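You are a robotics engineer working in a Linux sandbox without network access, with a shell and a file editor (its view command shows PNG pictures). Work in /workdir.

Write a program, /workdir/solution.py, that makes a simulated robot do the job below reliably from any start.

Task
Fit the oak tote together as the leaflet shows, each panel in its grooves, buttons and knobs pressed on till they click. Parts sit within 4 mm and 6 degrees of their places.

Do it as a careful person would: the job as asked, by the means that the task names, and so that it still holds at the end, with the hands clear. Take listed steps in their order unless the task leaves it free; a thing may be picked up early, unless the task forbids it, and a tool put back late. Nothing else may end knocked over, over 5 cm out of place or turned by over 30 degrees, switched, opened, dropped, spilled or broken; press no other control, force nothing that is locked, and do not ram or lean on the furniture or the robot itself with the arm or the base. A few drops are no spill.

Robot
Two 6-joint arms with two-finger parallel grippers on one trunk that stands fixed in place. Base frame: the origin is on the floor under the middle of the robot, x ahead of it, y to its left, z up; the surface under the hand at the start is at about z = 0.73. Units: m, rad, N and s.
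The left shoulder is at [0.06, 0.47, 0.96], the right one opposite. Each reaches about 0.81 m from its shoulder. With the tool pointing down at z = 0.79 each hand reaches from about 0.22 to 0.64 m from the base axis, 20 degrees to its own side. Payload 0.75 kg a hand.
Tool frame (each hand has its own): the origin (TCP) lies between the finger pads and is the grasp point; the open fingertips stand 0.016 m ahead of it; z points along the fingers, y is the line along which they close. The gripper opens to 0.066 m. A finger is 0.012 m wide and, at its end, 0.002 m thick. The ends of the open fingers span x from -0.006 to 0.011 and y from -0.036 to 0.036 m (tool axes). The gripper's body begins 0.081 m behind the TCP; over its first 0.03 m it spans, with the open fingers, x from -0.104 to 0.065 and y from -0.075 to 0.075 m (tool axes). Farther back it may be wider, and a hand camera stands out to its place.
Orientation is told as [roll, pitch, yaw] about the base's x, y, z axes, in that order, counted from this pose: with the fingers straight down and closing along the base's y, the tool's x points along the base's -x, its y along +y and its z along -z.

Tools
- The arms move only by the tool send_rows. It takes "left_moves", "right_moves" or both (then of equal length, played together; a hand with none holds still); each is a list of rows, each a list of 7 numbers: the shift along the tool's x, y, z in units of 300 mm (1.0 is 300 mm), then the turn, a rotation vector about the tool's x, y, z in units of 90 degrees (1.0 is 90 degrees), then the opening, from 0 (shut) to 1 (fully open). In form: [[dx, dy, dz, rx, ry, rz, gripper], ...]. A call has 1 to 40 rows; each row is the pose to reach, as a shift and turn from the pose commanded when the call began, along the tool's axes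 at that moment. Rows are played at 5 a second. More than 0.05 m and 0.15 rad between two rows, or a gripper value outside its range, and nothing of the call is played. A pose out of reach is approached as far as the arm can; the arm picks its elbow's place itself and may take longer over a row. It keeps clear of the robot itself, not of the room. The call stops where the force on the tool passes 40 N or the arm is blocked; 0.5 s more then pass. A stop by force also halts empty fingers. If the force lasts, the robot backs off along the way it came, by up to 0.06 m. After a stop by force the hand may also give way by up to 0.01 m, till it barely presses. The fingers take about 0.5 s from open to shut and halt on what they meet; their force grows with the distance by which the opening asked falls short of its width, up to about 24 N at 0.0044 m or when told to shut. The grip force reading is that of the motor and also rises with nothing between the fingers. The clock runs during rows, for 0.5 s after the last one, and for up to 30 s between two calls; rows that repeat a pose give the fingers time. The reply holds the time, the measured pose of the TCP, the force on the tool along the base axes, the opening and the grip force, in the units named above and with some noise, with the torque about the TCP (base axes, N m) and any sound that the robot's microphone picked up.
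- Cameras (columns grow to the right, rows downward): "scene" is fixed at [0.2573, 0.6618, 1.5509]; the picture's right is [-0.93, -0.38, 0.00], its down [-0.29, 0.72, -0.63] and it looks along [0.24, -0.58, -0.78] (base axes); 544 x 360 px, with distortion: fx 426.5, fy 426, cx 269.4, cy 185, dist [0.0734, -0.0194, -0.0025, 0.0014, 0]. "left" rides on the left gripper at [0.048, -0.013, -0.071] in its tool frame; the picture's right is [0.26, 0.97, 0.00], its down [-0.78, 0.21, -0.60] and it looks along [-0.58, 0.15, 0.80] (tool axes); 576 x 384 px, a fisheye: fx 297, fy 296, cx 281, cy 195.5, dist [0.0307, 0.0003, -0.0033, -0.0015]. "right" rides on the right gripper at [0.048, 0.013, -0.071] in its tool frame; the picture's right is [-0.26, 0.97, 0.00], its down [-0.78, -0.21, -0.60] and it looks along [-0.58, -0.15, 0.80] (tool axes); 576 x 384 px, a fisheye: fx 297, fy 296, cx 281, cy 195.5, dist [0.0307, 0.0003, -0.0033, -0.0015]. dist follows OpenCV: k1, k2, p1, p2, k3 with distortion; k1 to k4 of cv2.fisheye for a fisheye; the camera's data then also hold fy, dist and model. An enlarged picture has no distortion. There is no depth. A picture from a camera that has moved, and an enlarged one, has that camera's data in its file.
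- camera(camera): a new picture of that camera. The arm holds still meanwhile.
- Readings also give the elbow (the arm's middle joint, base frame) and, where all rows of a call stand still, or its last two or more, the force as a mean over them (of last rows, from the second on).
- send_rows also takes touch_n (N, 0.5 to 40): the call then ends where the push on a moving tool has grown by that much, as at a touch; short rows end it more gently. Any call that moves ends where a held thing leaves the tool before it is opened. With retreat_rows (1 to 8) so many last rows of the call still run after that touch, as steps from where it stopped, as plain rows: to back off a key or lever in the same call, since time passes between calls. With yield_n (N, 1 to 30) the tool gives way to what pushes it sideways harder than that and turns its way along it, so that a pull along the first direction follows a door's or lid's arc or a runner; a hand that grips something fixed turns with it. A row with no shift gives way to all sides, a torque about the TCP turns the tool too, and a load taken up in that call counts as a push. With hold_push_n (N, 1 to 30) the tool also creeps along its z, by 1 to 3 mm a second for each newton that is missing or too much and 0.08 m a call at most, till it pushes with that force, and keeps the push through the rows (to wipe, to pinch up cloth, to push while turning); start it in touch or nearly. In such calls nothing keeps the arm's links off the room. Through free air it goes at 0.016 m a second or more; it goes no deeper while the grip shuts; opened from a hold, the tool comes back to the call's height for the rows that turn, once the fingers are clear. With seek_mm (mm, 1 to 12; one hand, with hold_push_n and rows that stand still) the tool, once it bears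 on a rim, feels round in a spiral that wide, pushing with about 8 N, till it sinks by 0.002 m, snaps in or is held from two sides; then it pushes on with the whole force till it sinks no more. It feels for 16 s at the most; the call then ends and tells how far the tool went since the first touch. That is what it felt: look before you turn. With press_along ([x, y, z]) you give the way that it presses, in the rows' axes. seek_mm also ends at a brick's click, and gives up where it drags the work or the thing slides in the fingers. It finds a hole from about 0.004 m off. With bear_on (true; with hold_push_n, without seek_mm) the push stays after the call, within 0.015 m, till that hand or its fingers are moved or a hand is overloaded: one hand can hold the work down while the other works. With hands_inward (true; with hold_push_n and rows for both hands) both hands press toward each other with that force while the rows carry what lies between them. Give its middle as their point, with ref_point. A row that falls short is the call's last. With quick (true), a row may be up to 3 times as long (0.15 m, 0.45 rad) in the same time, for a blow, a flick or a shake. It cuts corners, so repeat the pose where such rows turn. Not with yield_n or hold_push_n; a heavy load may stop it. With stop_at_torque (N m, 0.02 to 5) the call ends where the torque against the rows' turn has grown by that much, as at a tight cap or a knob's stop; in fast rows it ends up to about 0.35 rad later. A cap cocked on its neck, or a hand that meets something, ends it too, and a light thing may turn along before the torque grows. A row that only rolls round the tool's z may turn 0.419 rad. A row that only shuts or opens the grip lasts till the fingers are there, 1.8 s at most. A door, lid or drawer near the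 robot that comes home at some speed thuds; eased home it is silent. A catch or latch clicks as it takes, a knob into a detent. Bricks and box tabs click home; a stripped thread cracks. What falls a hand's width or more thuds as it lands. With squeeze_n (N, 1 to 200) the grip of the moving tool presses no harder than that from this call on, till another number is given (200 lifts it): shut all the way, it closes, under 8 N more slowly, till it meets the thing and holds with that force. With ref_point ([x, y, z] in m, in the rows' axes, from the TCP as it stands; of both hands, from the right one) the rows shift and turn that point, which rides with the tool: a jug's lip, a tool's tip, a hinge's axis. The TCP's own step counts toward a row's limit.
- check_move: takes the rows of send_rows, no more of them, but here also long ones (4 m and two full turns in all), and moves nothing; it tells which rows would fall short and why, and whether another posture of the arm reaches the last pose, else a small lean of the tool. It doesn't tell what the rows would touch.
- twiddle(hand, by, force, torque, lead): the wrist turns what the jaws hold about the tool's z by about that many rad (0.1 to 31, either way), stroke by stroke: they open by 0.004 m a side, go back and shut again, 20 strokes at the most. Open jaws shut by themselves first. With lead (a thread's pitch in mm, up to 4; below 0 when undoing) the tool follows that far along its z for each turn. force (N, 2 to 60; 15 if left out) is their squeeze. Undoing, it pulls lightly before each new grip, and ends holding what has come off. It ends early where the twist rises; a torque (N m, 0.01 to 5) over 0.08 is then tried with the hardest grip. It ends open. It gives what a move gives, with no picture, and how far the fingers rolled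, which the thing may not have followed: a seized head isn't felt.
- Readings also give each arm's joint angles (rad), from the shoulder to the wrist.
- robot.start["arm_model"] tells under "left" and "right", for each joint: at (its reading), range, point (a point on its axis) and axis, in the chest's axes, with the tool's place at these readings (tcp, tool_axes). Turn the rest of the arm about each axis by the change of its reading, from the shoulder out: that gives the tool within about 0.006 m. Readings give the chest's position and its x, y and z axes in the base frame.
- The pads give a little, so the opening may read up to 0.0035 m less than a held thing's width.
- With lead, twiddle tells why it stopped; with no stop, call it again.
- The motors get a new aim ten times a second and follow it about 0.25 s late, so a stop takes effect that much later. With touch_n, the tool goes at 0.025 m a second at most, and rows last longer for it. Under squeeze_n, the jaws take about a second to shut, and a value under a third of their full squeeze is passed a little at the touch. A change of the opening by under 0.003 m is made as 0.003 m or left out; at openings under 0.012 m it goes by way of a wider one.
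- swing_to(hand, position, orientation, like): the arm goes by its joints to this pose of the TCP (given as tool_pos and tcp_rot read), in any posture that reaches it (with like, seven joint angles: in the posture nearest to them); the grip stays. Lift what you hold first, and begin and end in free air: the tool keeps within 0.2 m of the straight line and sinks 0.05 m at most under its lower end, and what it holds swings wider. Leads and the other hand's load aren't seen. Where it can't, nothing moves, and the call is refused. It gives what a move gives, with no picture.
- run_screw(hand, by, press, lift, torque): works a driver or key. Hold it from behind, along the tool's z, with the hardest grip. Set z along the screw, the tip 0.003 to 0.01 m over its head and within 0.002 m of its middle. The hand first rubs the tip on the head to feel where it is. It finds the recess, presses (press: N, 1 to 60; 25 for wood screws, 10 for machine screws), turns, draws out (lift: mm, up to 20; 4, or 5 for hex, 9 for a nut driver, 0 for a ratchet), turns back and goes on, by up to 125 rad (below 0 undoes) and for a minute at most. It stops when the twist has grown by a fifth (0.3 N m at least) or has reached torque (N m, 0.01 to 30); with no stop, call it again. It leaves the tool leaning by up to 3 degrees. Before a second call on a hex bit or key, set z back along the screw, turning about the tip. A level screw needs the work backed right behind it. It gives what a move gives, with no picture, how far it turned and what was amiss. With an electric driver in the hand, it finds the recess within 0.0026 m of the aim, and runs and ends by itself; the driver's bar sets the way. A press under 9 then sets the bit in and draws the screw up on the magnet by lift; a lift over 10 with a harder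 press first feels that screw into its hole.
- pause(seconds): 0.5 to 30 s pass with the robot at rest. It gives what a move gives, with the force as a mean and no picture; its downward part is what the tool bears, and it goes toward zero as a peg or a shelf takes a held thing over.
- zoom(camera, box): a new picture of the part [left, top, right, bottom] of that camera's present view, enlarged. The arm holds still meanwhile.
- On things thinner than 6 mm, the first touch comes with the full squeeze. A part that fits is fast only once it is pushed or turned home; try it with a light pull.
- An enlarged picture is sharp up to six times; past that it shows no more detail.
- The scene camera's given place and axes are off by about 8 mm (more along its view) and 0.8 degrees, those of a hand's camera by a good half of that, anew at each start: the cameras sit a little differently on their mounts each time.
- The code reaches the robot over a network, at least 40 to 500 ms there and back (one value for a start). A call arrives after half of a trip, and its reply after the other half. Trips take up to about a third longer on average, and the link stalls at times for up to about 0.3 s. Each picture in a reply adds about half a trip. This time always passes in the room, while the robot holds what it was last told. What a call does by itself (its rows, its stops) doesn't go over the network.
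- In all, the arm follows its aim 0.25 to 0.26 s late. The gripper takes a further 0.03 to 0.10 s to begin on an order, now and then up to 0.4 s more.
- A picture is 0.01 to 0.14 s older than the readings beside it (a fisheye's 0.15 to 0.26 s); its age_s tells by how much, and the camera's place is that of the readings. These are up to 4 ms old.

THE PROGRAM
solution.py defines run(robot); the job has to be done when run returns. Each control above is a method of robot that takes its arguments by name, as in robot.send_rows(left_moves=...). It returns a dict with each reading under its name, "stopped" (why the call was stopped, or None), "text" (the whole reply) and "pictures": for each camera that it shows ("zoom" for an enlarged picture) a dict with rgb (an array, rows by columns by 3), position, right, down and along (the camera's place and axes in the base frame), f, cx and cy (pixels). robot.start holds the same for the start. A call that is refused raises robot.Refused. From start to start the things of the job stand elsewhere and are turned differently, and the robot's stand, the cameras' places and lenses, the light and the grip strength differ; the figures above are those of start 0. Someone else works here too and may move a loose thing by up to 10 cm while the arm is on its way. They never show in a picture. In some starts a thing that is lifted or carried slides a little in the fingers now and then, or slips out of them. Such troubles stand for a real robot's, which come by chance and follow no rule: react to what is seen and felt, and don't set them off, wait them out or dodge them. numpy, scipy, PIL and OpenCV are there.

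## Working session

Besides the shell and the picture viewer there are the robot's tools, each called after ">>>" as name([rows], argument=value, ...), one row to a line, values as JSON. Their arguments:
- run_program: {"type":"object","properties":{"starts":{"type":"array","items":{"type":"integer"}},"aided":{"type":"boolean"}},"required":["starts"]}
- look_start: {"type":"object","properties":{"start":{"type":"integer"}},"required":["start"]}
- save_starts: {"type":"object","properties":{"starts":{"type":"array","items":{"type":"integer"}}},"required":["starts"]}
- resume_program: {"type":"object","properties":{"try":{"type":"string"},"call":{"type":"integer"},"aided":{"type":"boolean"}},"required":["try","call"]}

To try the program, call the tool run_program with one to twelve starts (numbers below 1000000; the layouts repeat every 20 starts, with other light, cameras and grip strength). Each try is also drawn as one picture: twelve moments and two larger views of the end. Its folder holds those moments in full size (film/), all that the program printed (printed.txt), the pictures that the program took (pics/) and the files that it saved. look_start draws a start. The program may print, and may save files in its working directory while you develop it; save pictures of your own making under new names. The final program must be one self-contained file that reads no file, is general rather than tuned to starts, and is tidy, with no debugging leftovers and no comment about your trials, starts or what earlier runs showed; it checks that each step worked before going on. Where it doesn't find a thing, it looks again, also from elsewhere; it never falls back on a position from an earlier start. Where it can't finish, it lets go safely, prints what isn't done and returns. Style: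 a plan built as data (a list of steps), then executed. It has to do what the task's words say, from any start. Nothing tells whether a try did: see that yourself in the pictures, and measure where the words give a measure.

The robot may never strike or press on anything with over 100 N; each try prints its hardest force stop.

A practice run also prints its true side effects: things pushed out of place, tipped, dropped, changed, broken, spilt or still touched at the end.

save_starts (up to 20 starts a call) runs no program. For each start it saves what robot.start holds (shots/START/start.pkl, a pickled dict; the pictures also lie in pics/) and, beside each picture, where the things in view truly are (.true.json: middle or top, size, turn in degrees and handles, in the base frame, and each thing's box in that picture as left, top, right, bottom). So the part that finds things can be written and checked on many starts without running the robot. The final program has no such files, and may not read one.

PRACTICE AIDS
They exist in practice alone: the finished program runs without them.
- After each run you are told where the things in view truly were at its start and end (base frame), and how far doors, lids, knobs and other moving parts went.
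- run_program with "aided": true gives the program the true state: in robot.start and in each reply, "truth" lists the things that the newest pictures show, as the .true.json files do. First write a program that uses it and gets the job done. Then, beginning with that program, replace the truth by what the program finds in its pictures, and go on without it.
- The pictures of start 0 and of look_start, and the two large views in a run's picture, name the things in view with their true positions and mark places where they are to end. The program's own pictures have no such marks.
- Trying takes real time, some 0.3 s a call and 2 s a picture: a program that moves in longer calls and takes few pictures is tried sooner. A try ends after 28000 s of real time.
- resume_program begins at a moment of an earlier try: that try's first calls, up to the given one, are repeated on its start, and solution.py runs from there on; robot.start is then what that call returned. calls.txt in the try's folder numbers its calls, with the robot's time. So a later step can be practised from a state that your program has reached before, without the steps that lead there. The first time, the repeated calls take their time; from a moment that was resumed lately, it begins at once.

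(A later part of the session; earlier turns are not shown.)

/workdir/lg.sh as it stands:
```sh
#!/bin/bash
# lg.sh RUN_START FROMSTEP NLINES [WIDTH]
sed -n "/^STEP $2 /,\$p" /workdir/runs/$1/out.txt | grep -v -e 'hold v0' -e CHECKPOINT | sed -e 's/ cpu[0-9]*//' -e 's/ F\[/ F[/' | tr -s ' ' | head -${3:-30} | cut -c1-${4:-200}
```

```bash
cd /workdir && cat src/j_job.py
```

```text
# --------------------------------------------------------------------------------------
# The plan, in the leaflet's order
# --------------------------------------------------------------------------------------
class Step:
    """One part to fit. `place` is its pose on the base board; each of `mates` names the part that takes it, the
    point of the new part that enters first, and how high above its place the new part then is."""

    def __init__(self, name, kind, place, mates, tolerance, clicks=False):
        self.name, self.kind, self.place, self.mates, self.clicks = name, kind, place, mates, clicks
        self.tolerance = np.array(tolerance) * MM
        self.rise = max(height for _, _, height in mates)


def leaflet_plan():
    rows, sides, half = {"far": 1, "near": -1}, {"left": 1, "right": -1}, PITCH / 2
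    tenon = [("base", (0, 0, -TENON_LENGTH), TENON_LENGTH)]
    end, low, middle = half - POST_HALF + GROOVE_DEPTH / 2, -PANEL_HEIGHT / 2, PANEL_HEIGHT / 2
    corners = [(f"{row} {side}", x * half, y * PITCH) for row, x in rows.items() for side, y in sides.items()]
    plan = [Step(f"{row} tall post", "tall post", upright((x * half, 0, 0), math.pi / 2), tenon, (0.7, 0.7))
            for row, x in rows.items()]
    plan += [Step(f"{corner} post", "corner post", upright((x, y, 0), math.atan2(-y / 2, -x) - math.pi / 4), tenon,
                  (0.7, 0.7)) for corner, x, y in corners]
    plan += [Step(f"{corner} panel", "panel", upright((x, y / 2, middle), math.copysign(math.pi / 2, y)),
                  [(f"{corner.split()[0]} tall post", (-end, 0, low), TALL_BODY),
                   (f"{corner} post", (end, 0, low), CORNER_BODY)], (0.5, 0.3)) for corner, x, y in corners]
    plan += [Step(f"{side} end panel", "panel", upright((0, y * PITCH, middle)),
                  [(f"{row} {side} post", (x * end, 0, low), CORNER_BODY) for row, x in rows.items()], (0.5, 0.3))
             for side, y in sides.items()]
    plan += [Step(f"{corner} button", "button", shift(x, y, CORNER_BODY),
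                  [(f"{corner} post", (0, 0, 0), CORNER_TOP - CORNER_BODY)], (0.5, 0.5), True) for corner, x, y in corners]
    plan += [Step("bar", "bar", shift(z=TALL_BODY + BAR_HALF[2]),
                  [(f"{row} tall post", (x * half, 0, -BAR_HALF[2]), TALL_TOP - TALL_BODY) for row, x in rows.items()],
                  (0.5, 0.5))]
    plan += [Step(f"{row} knob", "knob", shift(x * half, 0, TALL_BODY + 2 * BAR_HALF[2]),
                  [(f"{row} tall post", (0, 0, 0), TALL_TOP - TALL_BODY - 2 * BAR_HALF[2])], (0.5, 0.5), True)
             for row, x in rows.items()]
    return plan


PANEL_HEIGHT, CLEARANCE = 71 * MM, 12 * MM
HANDLE, DRAW = "near tall post", -20 * MM * EX   # by what, and how far at a time, the tote is drawn into reach
PLAN = leaflet_plan()
PLACES = {"base": np.eye(4), **{step.name: step.place for step in PLAN}}


# --------------------------------------------------------------------------------------
# Fitting one held part to the tote
# --------------------------------------------------------------------------------------
class Fitting:
    def __init__(self, job, step, arm, alike, drop):
        self.job, self.room, self.hands, self.step, self.arm = job, job.room, job.hands, step, arm
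        self.thing, self.drop, self.watcher, self.looks = arm.held, drop, None, 0
        self.hold = arm.hold = arm.hold @ inv(alike)
        self.thing.T = arm.tool() @ arm.hold
        self.mates = [job.tote[name] for name, _, _ in step.mates]
        self.leads = np.array([point for _, point, _ in step.mates], float)
        self.heights = np.array([height for _, _, height in step.mates])
        self.openings = [apply(inv(PLACES[name]) @ step.place, point) + UP * height for name, point, height in step.mates]

    def mouths(self):
        return np.array([apply(mate.T, point) for mate, point in zip(self.mates, self.openings)])

    def goal(self):
        """The part's pose when it is home, from where its mates stand."""
        base, mouths = self.job.tote["base"].T, self.mouths()
        R = (base @ self.step.place)[:3, :3]
        if len(mouths) > 1:
            wanted, listed = mouths[1] - mouths[0], R @ (self.leads[1] - self.leads[0])
            R = about(2, math.atan2(wanted[1], wanted[0]) - math.atan2(listed[1], listed[0])) @ R
        return pose(R, np.mean(mouths - np.outer(self.heights, base[:3, 2]) - self.leads @ R.T, 0))

    def tool_at(self, height, goal=None):
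        return (self.goal() if goal is None else goal) @ pose(None, np.multiply.outer(height, EZ)) @ inv(self.arm.hold)

    def misses(self):
        """Where the part's leading points are from their mouths, in the part's axes."""
        return (apply(self.thing.T, self.leads) - self.mouths()) @ self.goal()[:3, :3]

    def reckon(self, pics, pivot):
        """Narrows down where the tote, the mates and the held part are; tells how well each of them showed."""
        arm, thing, tote, base = self.arm, self.thing, list(self.job.tote.values()), self.job.tote["base"]
        tool, posts = arm.tool(pics[0].q), [mate for mate in self.mates if mate is not base]
        slid = 0.7 if self.looks else 2.0
        priors = [(tote, carried(spread((slid, slid, 0.7), (0.15, 0.15, 0.35 * slid)), base.T[:3, 3], pivot)),
                  (pics[1:], spread(1.2, 0.25)),
                  ([thing], carried(spread((1.2, 0.4, 1.2), (0.5, 1.5, 0.5), tool), apply(tool, PINCH), pivot))]
        priors += [([post], carried(spread((0.6, 0.6, 0.15), (0.5, 0.5, 2.5)), post.T[:3, 3], pivot)) for post in posts]
        belief, shown = Belief(pivot, priors), {}
        for things in [[part for part in tote if part not in posts]] + [[one] for one in posts + [thing]]:
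            if thing in things and self.hands.find_hold(arm, pics, 1 if self.looks else 8).score > SEEN:
                self.hands.read_grooves(thing, pics)
            shown[things[0]] = max([belief.observe(pic, things, self.room.solids(things)) for pic in pics])
        arm.hold = inv(tool) @ thing.T
        return shown

    def look(self, which):
        """Measures the part against its mates, with the working hand's camera and the watching one."""
        arm, thing = self.arm, self.thing
        self.hands.check_hold(arm)
        self.job.level_tote()
        mouths, corners = self.mouths(), thing.corners()
        around = (mouths[which, None] + np.array(square(0, 0, 0.03)) @ np.eye(2, 3)).reshape(-1, 3)
        corners[:, 2] = np.minimum(corners[:, 2], mouths[which[0], 2] + 0.05)
        pics = [arm.picture(np.vstack([around, corners]), 0.01)]
        if self.watcher:
            pics.append(self.watcher.picture(np.vstack([around, mouths, thing.corners()]), 0.025))
        shown = self.reckon(pics, mouths[which].mean(0))
        self.looks += 1
        if shown[self.job.tote["base"]] < SEEN:
            raise Lost(self.job.tote["base"], "is not where it was seen")
        if shown[thing] < SEEN or slip(self.hold, arm.hold) > 1.5:
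            raise Trouble(f"the {thing.kind} has slipped in the fingers")
        if thing.misturned():
            raise Trouble(f"the grooves of the {thing.kind} face the wrong way")
        for (name, _, _), mate in zip(self.step.mates, self.mates):
            if self.looks > 2 and name != "base" and shown[mate] < SEEN and not mate.checked:
                mate.checked = True
                self.job.home.remove(name)
                raise Trouble(f"the {name} does not show in its place")

    def enter(self, which):
        """Gets the leading points numbered `which`, which are level with each other, into their mouths."""
        arm, height = self.arm, self.heights[which[0]]
        for attempt in range(8):
            arm.slide(self.tool_at(height + 9 * MM))
            self.look(which)
            goal = self.goal()
            goal = moved(goal, np.mean(self.mouths()[which] - apply(goal @ shift(z=height), self.leads[which]), 0))
            goal = goal @ shift(*0.55 * MM * math.sqrt(max(attempt - 1, 0)) * about(2, 2.4 * attempt)[0])
            T, point = self.tool_at(height, goal), apply(arm.hold, self.leads[which].mean(0))
            if turn_between(T, arm.tool()) > 3 * DEG or norm(self.misses()[which, :2].mean(0)) > 5 * MM:
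                continue
            arm.slide(moved(T, UP * HOVER), pace=3 * MM)
            arm.edge_in(T, point, goal[:2, :2].T / self.step.tolerance[:, None], (0.4 if len(which) > 1 else 0.8) * DEG)
            arm.plunge(T, point, 5 * MM)
            self.look(which)
            if self.misses()[which, 2].max() < -2 * MM:
                return
        raise Trouble(f"the {self.step.name} does not go in")

    def seat(self):
        """Lowers the part to its place, or as far as the hand can follow it."""
        for extra in (0,) if self.drop else (0, 2 * MM, 4 * MM):
            self.arm.slide(self.tool_at(self.drop - extra), pace=6 * MM, learn=0)
            if (self.misses()[:, 2] + self.heights).min() < MM:
                return

    def press(self):
        """Presses the held button or knob on till it clicks or begins to slide in the fingers."""
        arm = self.arm
        arm.bear_down(self.tool_at(0), arm.hold[:3, 3], 16, lambda height: arm.snaps or height < -2 * MM)

    def run(self):
        """Brings the part to its place and lets go of it there."""
        room, arm, step = self.room, self.arm, self.step
        higher = self.tool_at(step.rise + CLEARANCE + np.array([20, 10, 0]) * MM)
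        poses = [higher[np.argmax(np.minimum(arm.room(higher), 0.05))], *self.tool_at(np.linspace(step.rise, self.drop, 4))]
        poses.append(backed(poses[-1], STANDOFF))
        room.make_way(arm, poses)
        room.go(arm, poses[0])
        mouths, arm.snaps = self.mouths(), 0
        across = unit(np.cross(UP, mouths.mean(0) - (arm.tool() @ arm.mount)[:3, 3]))
        if room.watch(arm.partner, np.vstack([mouths + UP * MM, mouths + UP * 8 * MM]), poses, across):
            self.watcher = arm.partner
        try:
            self.look(np.flatnonzero(self.heights == step.rise))
            for height in sorted(set(self.heights), reverse=True):
                self.enter(np.flatnonzero(self.heights == height))
        except Trouble:
            arm.slide(moved(arm.tool(), UP * max(CLEARANCE - self.misses()[:, 2].min(), 0)))
            raise
        self.press() if step.clicks else self.seat()
        self.hands.let_go(arm)


# --------------------------------------------------------------------------------------
# The whole job
# --------------------------------------------------------------------------------------
class Pick:
    """What picking one part up with one arm costs for each listed grasp, and how the fingers then close."""

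    def __init__(self, thing, arm, costs, closings):
        self.thing, self.arm, self.costs, self.closings = thing, arm, costs, closings


class Job:
    def __init__(self, robot):
        self.room = Room(robot)
        self.hands, self.tote, self.home = Hands(self.room), {}, set()
        self.planner, self.floor, self.fetched, self.astray = self.hands.planner, None, None, None
        self.near, self.troubles, self.drawn, self.in_doubt = self.room.arms, 0, 0, None
        self.moves, self.failures, self.presses = Counter(), Counter(), Counter()

    def look_over(self):
        """Calibrates the arms and finds everything on the table."""
        calibration, pics = calibrate(self.room)
        base = self.tote["base"] = calibration.landmarks[0]
        survey(self.room, calibration, pics + look_round(self.room, base))
        self.floor = base.T[2, 3]
        look_for_missing(self.room)

    def level_tote(self):
        """Stands the fitted parts upright on the level board again, each where it was last seen on it."""
        seen = self.tote["base"].T
        base = upright((*seen[:2, 3], self.floor), yaw_of(seen))
        for name, part in self.tote.items():
            T = inv(seen) @ part.T
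            part.T = base @ upright((*T[:2, 3], PLACES[name][2, 3]), yaw_of(T))

    def move_tote(self, motion):
        for part in self.tote.values():
            part.T = motion @ part.T

    def find_tote(self):
        """Finds the base board anew, wherever near its last place it has got to."""
        base = self.tote["base"].T
        found = search_about(self.room, base[:3, 3], 0.27).board("base", self.floor, BASE_HALF).T
        self.move_tote(min(found @ turns(2), key=lambda T: turn_between(T, base)) @ inv(base))

    def draw_nearer(self):
        """Draws the tote a little toward the robot by a post, which is then checked anew."""
        self.drawn += 1
        self.hands.drag(self.tote[HANDLE], DRAW)
        self.move_tote(shift(*DRAW))
        self.home.remove(HANDLE)
        self.find_tote()

    def whim(self, costs):
        """The costs, shaken the more the more has gone wrong, so that a move which failed is not made for ever."""
        return costs + self.troubles * np.random.default_rng(self.troubles).random(np.shape(costs))

    def obstacles_after(self, kind, thing):
        """What will stand about a loose thing once all parts of a kind, and all parts before them, are fitted."""
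        steps = PLAN[:max(k for k, step in enumerate(PLAN) if step.kind == kind) + 1]
        fitted = [one for one in self.room.things if any(one.kind == step.kind for step in steps)]
        tote = sum((SHAPES[step.kind].bulk.at(self.tote["base"].T @ step.place) for step in steps), Boxes())
        return self.room.obstacles(without=fitted + [thing]) + tote

    def hemmed_in(self, step):
        """A loose part that the growing tote will make hard to pick up, and that will not be easier to fetch later."""
        for thing in self.room.things:
            if thing.kind in KIT and thing.kind not in HOLDERS and not thing.placed and thing.judged != step.kind:
                later = self.planner.easiest_pick(thing, self.obstacles_after(thing.kind, thing))
                if later > 4:
                    now = self.planner.easiest_pick(thing, self.room.obstacles(without=[thing]))
                    if now < min(later - 1.5, NEVER - 2, self.planner.easiest_pick(thing, self.obstacles_after(step.kind, thing)) + 0.5):
                        return thing
                thing.judged = step.kind
        return None

    def for_later(self, thing):
        """The values of grasps and the obstacles by which to choose where a part is to wait for its turn."""
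        values = dict.fromkeys(self.room.arms, np.minimum(HANDLING[thing.kind].costs, PASSING))
        return values, self.room.obstacles(without=[thing]) + self.obstacles_after(thing.kind, thing)

    def by_resting(self, picks, values, obstacles, best):
        """The best of `best` and those picks after which the part is set down, as (cost, pick, grasp number)."""
        options = [(costs[g], pick, g) for pick in picks for costs in [self.whim(pick.costs)]
                   for g in np.flatnonzero(costs < NEVER)]
        tried = []
        for cost, pick, g in sorted(options, key=first):
            how, G = HANDLING[pick.thing.kind], HANDLING[pick.thing.kind].G[g]
            sort = (pick, round(3 * math.acos(np.clip(G[2, 2], -1, 1))))
            if len(tried) < 6 and sort not in tried and any(how.restings(G)):
                tried.append(sort)
                total, released, _ = self.planner.resting_place(pick.arm, pick.thing, G, values, obstacles(pick.thing), best[0] - cost - 0.5)
                if released is not None:
                    best = (cost + total, pick, g)
        return best

    def start_on(self, pick, g):
        """Picks a part up, or first looks at it closely."""
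        thing = pick.thing
        if thing.checked or in_holder(thing) and not self.troubles:
            self.hands.pick(pick.arm, thing, HANDLING[thing.kind].G[g], pick.closings[g])
        else:
            self.hands.sight(pick.arm, thing)

    def picks(self, things):
        return [Pick(thing, arm, *self.planner.picks(arm, thing, self.room.obstacles(without=[thing]), 1.2 - 2 * self.troubles))
                for thing in things for arm in self.room.arms]

    def fetch(self, step, thing):
        """Picks up a part that is to wait for its turn elsewhere."""
        values, obstacles = self.for_later(thing)
        _, pick, g = self.by_resting(self.picks([thing]), values, lambda _: obstacles, (NEVER, None, None))
        if pick is None:
            thing.judged = step.kind
        else:
            self.fetched = thing
            self.start_on(pick, g)

    def put_by(self, arm):
        """Sets the held part down where it can be picked up when its turn comes."""
        _, released, resting = self.planner.resting_place(arm, arm.held, inv(arm.hold), *self.for_later(arm.held))
        if released is None:
            raise Trouble(f"no room to set the {arm.held.kind} down")
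        self.hands.set_down(arm, released, resting)
        self.fetched = None

    def pick_up(self, step, direct):
        """Picks up the loose part that is easiest to bring to the step's place."""
        room = self.room
        picks = self.picks(thing for thing in room.all(step.kind) if not thing.placed)
        if not picks:
            look_for_missing(room)
            raise Trouble(f"no {step.kind} was to be seen")
        for pick in picks:
            pick.costs[:] += 2 * (not pick.thing.checked)
        least = min(costs.min() for costs in direct.values()) + min(pick.costs.min() for pick in picks)
        for handovers in range(3):
            values = self.planner.values(step.kind, direct, handovers)
            totals = self.whim(np.array([pick.costs + values[pick.arm] for pick in picks]))
            if totals.min() < least + (handovers + 1) * PASSING:
                break
        k, g = np.unravel_index(totals.argmin(), totals.shape)
        cost, pick, g = self.by_resting(picks, values, lambda thing: room.obstacles(without=[thing]), (min(totals.min(), NEVER), picks[k], g))
        if cost >= NEVER:
            raise Trouble(f"no grasp brings a {step.kind} to its place")
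        self.start_on(pick, g)

    def carry_on(self, step, arm, goal, direct):
        """Fits the held part, or passes it on or sets it down if that leads there more easily."""
        planner, how, thing, G = self.planner, HANDLING[step.kind], arm.held, inv(arm.hold)
        self.hands.check_hold(arm)
        fitting = self.whim(planner.fits(arm, thing, G[None], goal, step.rise + CLEARANCE)[..., 0] + how.cost(G) + how.risk(G))
        easiest = min(fitting.min() - 2, NEVER - 2)
        if easiest > PASSING + min(costs.min() for costs in direct.values()):
            values = planner.values(step.kind, direct, 1)
            passing = self.whim(how.passes_from(G) + values[arm.partner])
            cost, released, resting = planner.resting_place(arm, thing, G, values, self.room.obstacles(without=[thing]), easiest)
            for k in np.argsort(passing)[:20]:
                place = planner.meeting(arm, thing, G, how.G[k]) if passing[k] < cost else None
                if place is not None:
                    return self.hands.hand_over(arm, how.G[k], place)
            if released is not None:
                return self.hands.set_down(arm, released, resting)
        if fitting.min() >= NEVER:
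            raise Trouble(f"no grasp brings the {step.kind} to its place")
        drop, way = np.unravel_index(fitting.argmin(), fitting.shape)
        Fitting(self, step, arm, how.alike[way], how.drops[drop]).run()
        self.tote[step.name], thing.placed, thing.clicked = thing, True, arm.snaps > 0
        self.near = [arm, arm.partner]

    def measure(self, step):
        """Looks at a fitted part; gives its pose, counted from where it belongs, or None if it does not show."""
        room, thing, base = self.room, self.tote[step.name], self.tote["base"]
        self.level_tote()
        rest, pics = [part for part in self.tote.values() if part is not thing], []
        for arm in (arm for arm in self.near if not arm.held):
            eye = arm.tool() @ arm.mount
            sight = thing.middle() - eye[:3, 3]
            if norm(sight) < 0.45 and unit(sight) @ eye[:3, 2] > 0.6:
                pics.append(arm.picture(thing.corners(), 0.05))
        while len(pics) < 2:
            arm = min(room.idle(), key=lambda arm: norm(thing.middle() - arm.chain.shoulder))
            pics.append(look_at(room, arm, thing.middle(), 0.22, 70 * len(pics) - 35, 50, 0.04 + thing.size() / 2))
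        pics = [pic for pic in pics if pic]
        for pic in pics:
            found = Fit([pic], [part.solid() for part in rest], room.solids(rest), thing.middle(), spread(1.5, 0.3))
            pic.T = inv(found.motion) @ pic.T
        place = base.T @ step.place
        poses = [moved(thing.T, UP * height) for height in np.arange(0, min(step.rise, CORNER_BODY) + 3 * MM, 7 * MM)]
        score, T = best_fit(pics, [one.solid() for one in room.standing([thing])], step.kind, poses, spread((1, 1, 2.5), 1), 60)
        self.near = []
        if score < SEEN:
            return None
        thing.T = T
        self.hands.read_grooves(thing, pics)
        return inv(place) @ T

    def make_sure(self, step):
        """Checks that a fitted part is home, and presses on it if it is not."""
        thing, pressed = self.tote[step.name], self.presses[step.name]
        slack = 2 if thing.clicked else 1

        def engaged(off):
            return (off is not None and norm(off[:2, 3]) < 4 * MM * slack and off[2, 2] > math.cos(8 * DEG * slack)
                    and off[2, 3] < min(step.rise, CORNER_BODY) - MM and not thing.misturned())

        released, off = thing.T, self.measure(step)
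        if not engaged(off):
            thing.T = released
            off = self.measure(step)
        if off is None:
            raise Lost(thing, "is not in its place")
        height = off[2, 3]
        if engaged(off) and height < 1.8 * MM * slack and (thing.clicked or not step.clicks or pressed > 1):
            return self.home.add(step.name)
        if not engaged(off) or pressed > 2:
            self.strike_out(thing)
            raise Trouble(f"the {step.name} does not sit right")
        self.presses[step.name] += 1
        if step.clicks:
            for arm in self.room.arms:
                arm.snaps = 0
            arm = self.hands.push(thing, 30, lambda arm, above: arm.snaps or above < -height - 4 * MM)
            thing.clicked = thing.clicked or arm.snaps > 0
        else:
            arm = self.hands.push(thing, 8 + height / MM / 2, lambda arm, above: above < 0.5 * MM - height)
        self.near = [arm, arm.partner]

    def advance(self, step):
        """Makes the next move of a step."""
        self.renumber()
        if step.name in self.tote:
            return self.make_sure(step)
        holder = self.room.holder()
        if holder and (holder.held is self.fetched or holder.held.kind != step.kind):
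            return self.put_by(holder)
        urgent = None if holder else self.hemmed_in(step)
        if urgent:
            return self.fetch(step, urgent)
        goal, self.fetched = self.tote["base"].T @ step.place, None
        direct = self.planner.direct(Thing(step.kind, goal), goal, step.rise + CLEARANCE)
        ease = min(costs.min() for costs in direct.values())
        if ease > (16 if self.troubles < 2 else 10) and HANDLE in self.home and self.drawn < 2:
            return self.draw_nearer()
        self.carry_on(step, holder, goal, direct) if holder else self.pick_up(step, direct)

    def renumber(self):
        """Turns the loose posts, as they are taken to be, to where their grooves were seen."""
        for thing in (thing for thing in self.room.things if not thing.placed):
            turn = turns(4)[thing.misturned()]
            thing.move_to(thing.T @ turn)
            for arm in (arm for arm in self.room.arms if arm.held is thing):
                arm.hold = arm.hold @ turn

    def strike_out(self, thing):
        """Counts a part as a loose one again."""
        thing.placed = thing.checked = False
        for name in [name for name, part in self.tote.items() if part is thing]:
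            del self.tote[name], self.presses[name]
            self.home.discard(name)

    def find_again(self, lost):
        """Forgets where a part was taken to be, and searches for it."""
        self.strike_out(lost)
        self.room.things.remove(lost)
        search_about(self.room, lost.middle(), 0.19).find_missing()
        look_for_missing(self.room)
        for thing in self.room.things:
            thing.checked = thing.checked or norm(thing.middle() - lost.middle()) < 3 * MM

    def do(self, step):
        """Makes one move of a step, and copes with what goes wrong in it."""
        self.troubles = self.failures[step.name]
        self.moves[step.name] += 1
        if self.troubles > 9 or self.moves[step.name] > 50:
            raise Trouble(f"the {step.name} failed too often")
        try:
            if self.in_doubt:
                arm, self.in_doubt = self.in_doubt, None
                if self.troubles % 3 or arm.held.kind == "panel":
                    self.hands.inspect(arm, in_doubt=True)
                else:
                    self.astray = self.hands.abandon(arm)
            if self.astray:
                thing, self.astray = self.astray, None
                self.find_tote() if thing.kind == "base" else self.find_again(thing)
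            self.advance(step)
        except Trouble as trouble:
            print(f"{step.name}: {trouble}")
            self.failures[step.name] += 1
            self.in_doubt = self.room.holder()
            if isinstance(trouble, Lost) and not any(arm.held is trouble.thing for arm in self.room.arms):
                self.astray = trouble.thing

    def pending(self):
        return [step for step in PLAN if step.name not in self.home]

    def finish(self):
        """Sets down whatever a hand still holds, and takes both hands clear."""
        for arm in self.room.arms:
            try:
                if arm.held:
                    self.put_by(arm)
                self.room.park(arm)
            except Trouble as trouble:
                print(f"The {arm.name} hand stays where it is: {trouble}")


def run(robot):
    job = Job(robot)
    try:
        job.look_over()
        while job.pending():
            job.do(job.pending()[0])
        print("The tote is fitted together.")
    except (Trouble, robot.Refused) as trouble:
        print(f"Stopped: {trouble}. Not done:", ", ".join(step.name for step in job.pending()))
    job.finish()
```

```bash
cd /workdir && ./lg.sh 035_start93 17 60 220
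```

```text
STEP 17 far knob [933 t2042 m379]
[939 t2060 m379] sight knob [0.4 0.3 0.2] 1deg tilt 1 0.56 v[251, 252, 253]
[939 t2060 m379] pick right knob [ 311. -344. 739.] p[ 0. 0. 15.] az-45 t40 room 0.34
 see v254 [ 0.1 1.4 0.6 0.3 -0.1 1.1] 0.66/15
 shut [ 0.1 -1.1 -0.2 -0.1 -0.1 -0.2] F[-0.5, -0.3, 4.4] gap 44.6
 hold v255 own [-0. 0.1 0.2 -0.4 -0.3 0.2] 0.65/10 0.70/11 gap 25.0
[947 t2077 m379] fit right p[ 1. 0. 15.] az15 t40 drop 0 room 0.32
 look v[256, 257] miss [ 2.1 -0. 34.1] rot [ 0.7 -0.3 -0.3] sc [47 50 79] tote [-0.9 1. 1.4] F[5.2, 6.5, 2.9] gap 25.0
 look v[258, 259] miss [ 1.7 -1.9 10. ] rot [-0.1 -0.4 -0.5] sc [50 53 85] tote [-0.5 0.5 1.1] F[15.1, 18.7, 1.2] gap 25.0
 edged 7 [0. 0.8 3.5] [-0. 0.8 3.5 0.1 -0.3 0.1] F[2.6, 4.5, 2.7] gap 25.0
 plunged 2 [ 0.5 0.9 -5.5] F[3.4, 4.2, 3.8] gap 25.0
 look v[260, 261] miss [ 0.5 1.8 -5.2] rot [-0.5 0.2 -0.1] sc [53 61 68] tote [-0.4 0.4 1.1] F[3.4, 4.2, 3.8] gap 25.0
 bore -0.2,2.0,0.9:3 -0.6,1.5,0.9:5 -1.0,1.2,1.0:4 -1.5,-0.2,1.0:3 -1.7,-0.1,0.9:7 -1.9,0.3,0.9:6 -2.1,-0.2,0.7:10 -2.1,-0.8,0.7:11
 let go at [526.7 8.6 926.2] [ 0. -0.1] F[-9.2, -11.8, -2.1] gap 25.0
[982 t2134 m379] measure [ 1.4 -3.9 3.3 -0. -2. -0.6] 0.29 v[262, 263] 
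[987 t2149 m379] measure None 0.26 v[264, 265] 
PRINT [987 t2149 m379] far knob: the knob is not in its place
[995 t2167 m379] searched {'knob': 1} found []
[1035 t2282 m379] searched {'knob': 1} found []
[1073 t2389 m379] searched {'knob': 1} found []
[1079 t2405 m379] sight knob [0.1 0.6 0.2] 7deg tilt 2 0.56 v[266, 267, 268]
[1079 t2405 m379] pick right knob [ 596. -318. 738.] p[ 0. 0. 15.] az-30 t40 ^ room 0.34
 see v269 [ 0.1 0.6 0.8 1.3 -1.1 1.1] 0.75/17
 shut [-0.3 -0.3 0.5 -0.1 -0. 0.1] F[-8.0, -3.2, 4.3] gap 46.1
 hold v270 own [ 0.6 0.1 -0.2 -0.1 -0.1 0.1] 0.79/13 0.79/13 gap 25.4
[1087 t2421 m379] fit right p[ 0. 0. 19.] az30 t40 drop 0 room 0.42
 look v[271, 272] miss [ 4. 1. 36.4] rot [ 0.2 -0.3 -0. ] sc [50 42 80] tote [-0.6 -0.3 0.6] F[-9.6, -11.4, -2.7] gap 25.4
 look v[273, 274] miss [ 3.4 -0.9 18.3] rot [ 0.1 -0.3 -0.2] sc [44 39 75] tote [-0.8 0.3 0.2] F[8.8, 8.7, 1.1] gap 25.4
 !! call 1100 None ['heard: snap']
 edged 16 [ 2.2 1.8 12.7] [ 2.2 1.8 12.7 1.4 -1. 0.2] F[-6.7, -7.9, 7.6] gap 25.0
 plunged 3 [ 4.9 4.1 12.4] F[-2.5, -3.7, 16.3] gap 25.0
 look v[275, 276] miss [ 1.5 0.6 17.6] rot [-0. 2.7 2.5] sc [44 32 75] tote [ 1. -0.6 0.2] F[-2.5, -3.7, 16.3] gap 25.0
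 look v[277, 278] miss [ 2.5 1.7 17.6] rot [ 0.6 0.4 -0.1] sc [40 36 75] tote [-0.3 0.4 0.2] F[8.2, 9.2, 6.1] gap 25.0
 edged 16 [1.1 0.8 4.8] [ 1.1 0.8 4.8 1.3 -1.7 1.8] F[-1.7, -1.9, 11.9] gap 24.1
 plunged 3 [3.9 2.9 4.1] F[-6.5, -8.1, 14.5] gap 23.9
 look v[279, 280] miss [ 1.7 1.8 15.7] rot [-4.1 5.2 -2.4] sc [40 50 68] tote [-0.5 0.6 0.6] F[-6.5, -8.1, 14.5] gap 23.9
PRINT [1142 t2503 m379] far knob: the knob has slipped in the fingers
 hold v281 own [ 0.3 0.1 -1.2 0.1 0.9 -0.1] 0.66/10 0.66/10 gap 23.9
 hold v282 side [-0.6 -0. -1.5 0. 0.4 0. ] 0.72/6 0.74/6 gap 23.9
 hold settled [ 0.4 0.1 -1.2 0.1 1. -0.1]
PRINT [1144 t2503 m379] far knob: no grasp brings the knob to its place
[1144 t2503 m379] ABANDON
 !! call 1145 None ['heard: pop']
 let go at [286.4 -45.2 749.6] [61. 0.5] F[-1.8, -4.0, 11.9] gap 23.9
[1159 t2554 m379] searched {'knob': 2} found [('knob', array([282., -67., 752.]), 91)]
[1197 t2662 m379] searched {'knob': 1} found []
[1235 t2770 m379] searched {'knob': 1} found []
[1241 t2794 m379] sight knob [-0.6 -0.6 0.5] 1deg tilt 90 0.48 v[283, 284, 285]
[1241 t2794 m379] pick left knob [279. -55. 753.] p[ 0. 0. 11.] az0 t146 ^ room 0.17
 see v286 [-0.3 0.5 0.3 -0.7 -0.4 -0.1] 0.54/17
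 shut [-0.1 0.1 0.3 -0.1 0.3 0.1] F[-3.9, 8.3, 4.2] gap 46.1
 hold v287 own [ 0.2 0. -0.9 0.1 -0.3 -0.1] 0.51/9 0.53/10 gap 25.6
[1250 t2818 m379] set down left at [293. -73. 753.] lying 
 hold v288 own [ 0. 0. -0.1 0. -0.4 -0.1] 0.53/10 0.54/10 gap 25.6
 let go at [294.6 -73.8 753.5] [88.1 18.5] F[-4.2, 6.9, 8.6] gap 25.6
[1266 t2860 m379] sight knob [-0.7 -0.3 0.3] 1deg tilt 91 0.56 v[289, 290, 291]
[1266 t2860 m379] pick right knob [294. -74. 753.] p[ 0. 0. 15.] az0 t50 ^ room 0.25
 see v292 [-0.4 0.8 1.2 -0. 0.3 -0.2] 0.67/15
 shut [ 0.4 -0.4 0.5 -0.1 -0.3 0.3] F[-3.6, -4.2, 4.6] gap 45.9
 hold v293 own [-0.3 0.1 1.2 -0.1 -0.2 0.1] 0.66/10 0.69/11 gap 25.0
```

```bash
cd /workdir && cat src/i_hands.py
```

```text
# --------------------------------------------------------------------------------------
# Looking closely, picking up, handing over and letting go
# --------------------------------------------------------------------------------------
class Lost(Trouble):
    """A part is not where it was taken to be."""

    def __init__(self, thing, why):
        super().__init__(f"the {thing.kind} {why}")
        self.thing = thing


GONE, SEEN = 0.17, 0.26   # shares of a thing's edges in the pictures: under one it is not there, over the other it is
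STAYED = [np.eye(4)]


def slip(before, after):
    """How much two holds on a part differ: from 1 on, what was planned for one may not do for the other."""
    return max(norm(apply(after @ inv(before), PINCH) - PINCH) / (4 * MM), turn_between(before, after) / (6 * DEG))


class Hands:
    def __init__(self, room):
        self.room, self.planner = room, Planner(room)

    def locate(self, thing, pics, cov, starts=STAYED, pivot=None, guesses=100):
        """Fits a thing to the pictures, without changing where it is taken to be."""
        pivot = thing.middle() if pivot is None else pivot
        return fit_from(starts, pics, [thing.solid()], self.room.solids([thing]), pivot, cov, guesses)

    def read_grooves(self, thing, pics):
        for pic in pics if thing.kind in GROOVES else ():
            thing.signs += groove_signs(pic, thing, self.room.solids([thing]))

    def check_hold(self, arm):
        thing = arm.held
        if arm.gap < 0.6 * HANDLING[thing.kind].width(inv(arm.hold)) - MM:
            arm.held = None
            raise Lost(thing, "is not between the fingers")

    def find_hold(self, arm, pics, ways):
        """Finds how the held part sits between the pads; it may have swung round, or slid in one of so many ways.
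        A round one may also be cocked. Gives the fit."""
        thing, tool = arm.held, arm.tool(next((pic.q for pic in pics if pic.arm is arm), None))
        thing.T, pinch, normal = tool @ arm.hold, apply(tool, PINCH), tool[:3, 1]
        down, pads = unit(normal * normal[2] - UP), Boxes.between([pinch, pinch])
        cocked = 6 if thing.kind in TINTS else 0.6
        close, wide = spread((1.5, 0.4, 1.5), (0.6, 2, 0.6), tool), spread((3.5, 0.4, 3.5), (cocked, 5, cocked), tool)

        def slides(count, lengths):
            return [rot(normal * k * 2 * math.pi / count) @ down * length * MM for k in range(count) for length in lengths]

        def search(start, cov, shifts=(np.zeros(3),), swings=(0,)):
            starts = np.array([twist(np.r_[d, normal * swing * DEG], pinch) for d in shifts for swing in swings]) @ start
            gaps = thing.shape.bulk.at(starts @ thing.T).gap(pads)
            return self.locate(thing, pics, cov, starts[gaps <= max(7 * MM, gaps.min())], pinch, 80)

        def search_near(start, ways):
            return max(search(start, wide, swings=(0, -11, 11)), search(start, wide, slides(ways, (7, 14, 21, 28))), key=worth)

        still = search(np.eye(4), close)
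        found = clearer(still, search_near(np.eye(4), ways)) if ways else still
        if ways and (found is not still or found.score < 0.4):
            swung = search(np.eye(4), wide, [np.zeros(3), 12 * MM * down], range(-90, 91, 9))
            found = max(found, search_near(found.motion, 8), search_near(swung.motion, 8), key=worth)
            found = clearer(still, search(found.motion, close))
        if found.score > SEEN:
            thing.T = found.motion @ thing.T
            arm.hold = inv(tool) @ thing.T
        return found

    def inspect(self, arm, in_doubt=False):
        """Looks at the held part, and from the side as well if it seems to have slipped; tells whether it still sits
        much as it did."""
        self.check_hold(arm)
        before, thing, T = arm.hold, arm.held, arm.tool()
        pics = [arm.picture(thing.corners(), 0.025)]
        found = self.find_hold(arm, pics, 8)
        in_doubt = in_doubt or found.score < 0.35 or slip(before, arm.hold) > 1
        if in_doubt and self.room.watch(arm.partner, thing.corners(), [T, backed(T, STANDOFF), moved(T, -UP * 0.03)], T[:3, 1]):
            pics.insert(0, arm.partner.picture(thing.corners(), 0.035))
            seen, arm.hold, rated = arm.hold, before, []
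            self.find_hold(arm, pics[:1], 8)
            for arm.hold in (before, seen, arm.hold):
                fits = [self.find_hold(arm, [pic], 0) for pic in pics]
                rated.append((sum(map(worth, fits)), arm.hold, fits[-1]))
            _, arm.hold, found = max(rated, key=first)
        thing.T = arm.tool(pics[-1].q) @ arm.hold
        if found.score > SEEN:
            self.read_grooves(thing, pics[-1:])
        return slip(before, arm.hold) < 1

    def sight(self, arm, thing):
        """Makes sure that a loose part and its neighbours are still there, and finds closely how it lies."""
        room, close = self.room, 0.025 + thing.size() / 2
        pics = [look_at(room, arm, thing.middle(), 0.3, 0, 20, 0.2)]
        for other in room.standing() if pics[0] else ():
            solids = room.solids([other])
            if other.kind in KIT and not other.placed and showing(pics[0], other, solids) > 0.7:
                if best_fit(pics, solids, other.kind, [other.T], spread(1.5, 1))[0] < GONE:
                    raise Lost(other, "is no longer where it was seen")
        pics += [look_at(room, arm, thing.middle(), 0.19, swing, 28, close) for swing in (-40, 40)]
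        pics, solids = [pic for pic in pics if pic], room.solids([thing])
        if thing.kind in TINTS:
            poses = [thing.T] + [T for T in cap_poses(room, thing.kind, thing.middle()) if T[:3, 2] @ thing.T[:3, 2] > 0.8]
        else:
            poses = thing.T @ (turns(12) if thing.kind in TWINS and thing.T[2, 2] < 0.95 else TWINS.get(thing.kind, turns(1)))
        score, T = best_fit(pics, solids, thing.kind, poses, spread(2, 2 if thing.T[2, 2] > 0.99 else 5), 80)
        if pics and score < SEEN:
            raise Lost(thing, "is not where it was seen")
        thing.move_to(T)
        thing.checked = True
        self.read_grooves(thing, pics)

    def take(self, arm, thing, G, doubt, closing=PLAIN):
        """Goes to a part, looks at it closely and shuts the fingers on it; gives its pose in the hand."""
        how, T = HANDLING[thing.kind], closing.tool(thing.T @ G)
        if thing is not arm.partner.held:
            self.room.make_way(arm, [T, closing.before(T, STANDOFF)])
        self.room.set_opening(arm, how.opening(G, closing))
        self.room.go(arm, closing.before(T, STANDOFF))
        pics = [arm.picture(thing.corners(), 0.018)]
        found = self.locate(thing, pics, doubt, guesses=150)
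        if found.score < 0.4:
            nudges = [twist(v * np.repeat((7 * MM, 6 * DEG), 3), thing.middle()) for v in np.r_[np.eye(6), -np.eye(6)]]
            found = self.locate(thing, pics, doubt, STAYED + nudges, guesses=150)
        if found.score < 0.3:
            raise Lost(thing, "is not where it was seen")
        thing.T = found.motion @ thing.T
        T = closing.tool(thing.T @ G)
        astray = lambda: norm(apply(arm.tool(), PINCH) - apply(T, PINCH))
        stopped = arm.slide(closing.before(T, 0.03), closing.before(T, 0.014), learn=0.7) or arm.slide(T, learn=0.7)
        for _ in range(2):
            stopped = stopped or 1.5 * MM < astray() < 6 * MM and arm.slide(T, learn=0.7)
        hold = (np.eye(4) if thing.kind in TINTS else closing.skew) @ inv(arm.tool()) @ thing.T
        hold[1, 3] = inv(G)[1, 3]
        if stopped or astray() > 4 * MM or arm.grip(0, 5) or abs(arm.gap - how.width(G)) > 4 * MM:
            arm.grip(how.opening(G, closing), 3)
            arm.trim = np.zeros(6)
            arm.slide(closing.before(arm.tool(), STANDOFF))
            raise Trouble(f"the {arm.name} hand did not get hold of the {thing.kind}")
        return hold

    def pick(self, arm, thing, G, closing):
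        thing.checked = False
        arm.hold = self.take(arm, thing, G, spread((2, 2, 1.2), (1.2, 1.2, 2.5)), closing)
        arm.held = thing
        arm.slide(moved(arm.tool(arm.want), UP * self.room.way_up(thing, HANDLING[thing.kind].lift)))
        self.inspect(arm)

    def let_go(self, arm):
        """Opens the fingers and draws the hand back."""
        opening, arm.held = HANDLING[arm.held.kind].opening(inv(arm.hold)), None
        arm.want, arm.drive = arm.q, np.zeros(6)
        arm.grip(arm.gap + 5 * MM, 3)
        arm.grip(opening, 1)
        arm.slide(backed(arm.tool(), STANDOFF))

    def set_down(self, arm, released, resting):
        """Lowers the held part to the pose `released` and lets go of it there."""
        thing = arm.held
        self.room.make_way(arm, [released @ inv(arm.hold)])
        self.room.go(arm, moved(released, UP * 0.025) @ inv(arm.hold))
        if not self.inspect(arm):
            return
        T = released @ inv(arm.hold)
        arm.slide(moved(T, UP * 6 * MM), learn=0.8)
        for lower in (0, MM, 2.5 * MM):
            arm.slide(moved(T, -UP * lower), pace=3 * MM, learn=0)
            if thing.T[2, 3] < released[2, 3] + 0.4 * MM:
                break
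        thing.T = moved(resting, (thing.T - released)[:3, 3] * (1, 1, 0))
        self.let_go(arm)

    def abandon(self, arm):
        """Lets go of the held part as low as may be over a free spot, however it then comes to lie."""
        room, thing, options = self.room, arm.held, []
        turned = np.array([grasp((0, 0, 0), heading, tilt) for heading in range(0, 360, 20) for tilt in range(-45, 66, 10)])
        heights = (turned @ arm.hold)[:, 2] @ np.c_[thing.shape.extent, np.ones(len(thing.shape.extent))].T
        lowest, obstacles = np.minimum(heights.min(1), -12 * MM) - 2 * MM, room.obstacles(without=[thing])
        for _, point, crowded in room.free_spots(thing, obstacles):
            tools = moved(turned, point - np.outer(lowest, UP))
            costs = crowded + 150 * (heights.mean(1) - lowest) + self.planner.access(arm, tools, arm.gap, obstacles, 0.03)
            costs[thing.shape.bulk.at(tools @ arm.hold).gap(obstacles) < MM] = NEVER
            options.append((costs.min(), tools[costs.argmin()]))
        cost, T = min(options, key=first, default=(NEVER, None))
        if cost >= NEVER:
            raise Trouble(f"no room to let go of the {thing.kind}")
        room.make_way(arm, [T])
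        room.go(arm, moved(T, UP * 0.03))
        arm.slide(T, pace=4 * MM)
        self.let_go(arm)
        return thing

    def hand_over(self, giver, G, place):
        """Brings the held part to `place`, where the other hand takes it by grasp G."""
        taker, thing = giver.partner, giver.held
        T = place @ inv(giver.hold)
        self.room.make_way(giver, [T])
        self.room.go(giver, T)
        if self.inspect(giver):
            hold = self.take(taker, thing, G, spread(2.5, 2))
            self.let_go(giver)
            taker.held, taker.hold = thing, hold
            self.inspect(taker)

    def drag(self, thing, way):
        """Takes a standing part low down and draws it along, without lifting it."""
        room, how, before = self.room, HANDLING[thing.kind], thing.T
        tools, obstacles = thing.T @ how.G, room.obstacles(without=[thing])
        costs = {arm: how.costs + 40 * tools[:, 2, 3] + sum(self.planner.access(arm, T, how.width(how.G), obstacles, 0)
                                                            for T in (tools, moved(tools, way))) for arm in room.idle()}
        arm = min(costs, key=lambda arm: costs[arm].min())
        if costs[arm].min() >= NEVER:
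            raise Trouble(f"no hand can draw the {thing.kind} along")
        arm.hold, arm.held = self.take(arm, thing, how.G[costs[arm].argmin()], spread(1.5, 1)), thing
        arm.slide(moved(arm.tool(arm.want), way), pace=2 * MM)
        self.let_go(arm)
        thing.T = before

    def push(self, thing, most, done):
        """Presses on the top of a part with shut fingers; see Arm.bear_down."""
        room, options = self.room, []
        top = lambda: apply(thing.T, UP * thing.shape.extent[:, 2].max())
        turned = np.array([grasp((0, 0, 0), heading, tilt) for heading in range(0, 360, 15) for tilt in (5, 20, 35, 50, 62)])
        tools = pose(turned, top() - turned[:, :3, :3] @ TIP)
        for arm in room.idle():
            q = arm.posture(np.array([tools, moved(tools, UP * 0.03), backed(moved(tools, UP * 0.01), STANDOFF)]))
            spare, gap = arm.chain.room(q).min(0), arm.boxes(q, 0, False).gap(room.obstacles(without=[thing]), 0.012).min(0)
            costs = 3 * (1 + turned[:, 2, 2]) + 2 * np.maximum(1 - spare / 0.3, 0) ** 2 + 0.1 * np.abs(q[0] - arm.q).sum(1)
            costs[(spare < -0.05) | (gap < MM) | (arm.boxes(q[2], FULL_GAP).gap(room.obstacles()) < 5 * MM)] = NEVER
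            options.append((costs.min(), arm, tools[costs.argmin()]))
        cost, arm, T = min(options, key=first)
        if cost >= NEVER:
            raise Trouble(f"no hand can press on the {thing.kind}")
        room.make_way(arm, [T, backed(T, STANDOFF)])
        room.set_opening(arm, FULL_GAP)
        room.go(arm, backed(moved(T, UP * 0.01), STANDOFF))
        thing.T = self.locate(thing, [arm.picture(thing.corners(), 0.018)], spread((1.5, 1.5, 0.8), 0.7)).motion @ thing.T
        T = pose(T, top() - T[:3, :3] @ TIP)
        room.set_opening(arm, 0)
        room.go(arm, backed(moved(T, UP * 0.01), STANDOFF))
        arm.slide(moved(T, UP * 0.01), learn=0.8)
        arm.slide(moved(T, UP * HOVER), pace=3 * MM)
        arm.edge_in(T, TIP, np.eye(2) / MM, 2 * DEG)
        arm.bear_down(T, TIP, most, lambda height: done(arm, height))
        arm.slide(moved(T, UP * 0.01), backed(moved(T, UP * 0.01), STANDOFF))
        room.set_opening(arm, FULL_GAP)
        return arm
```

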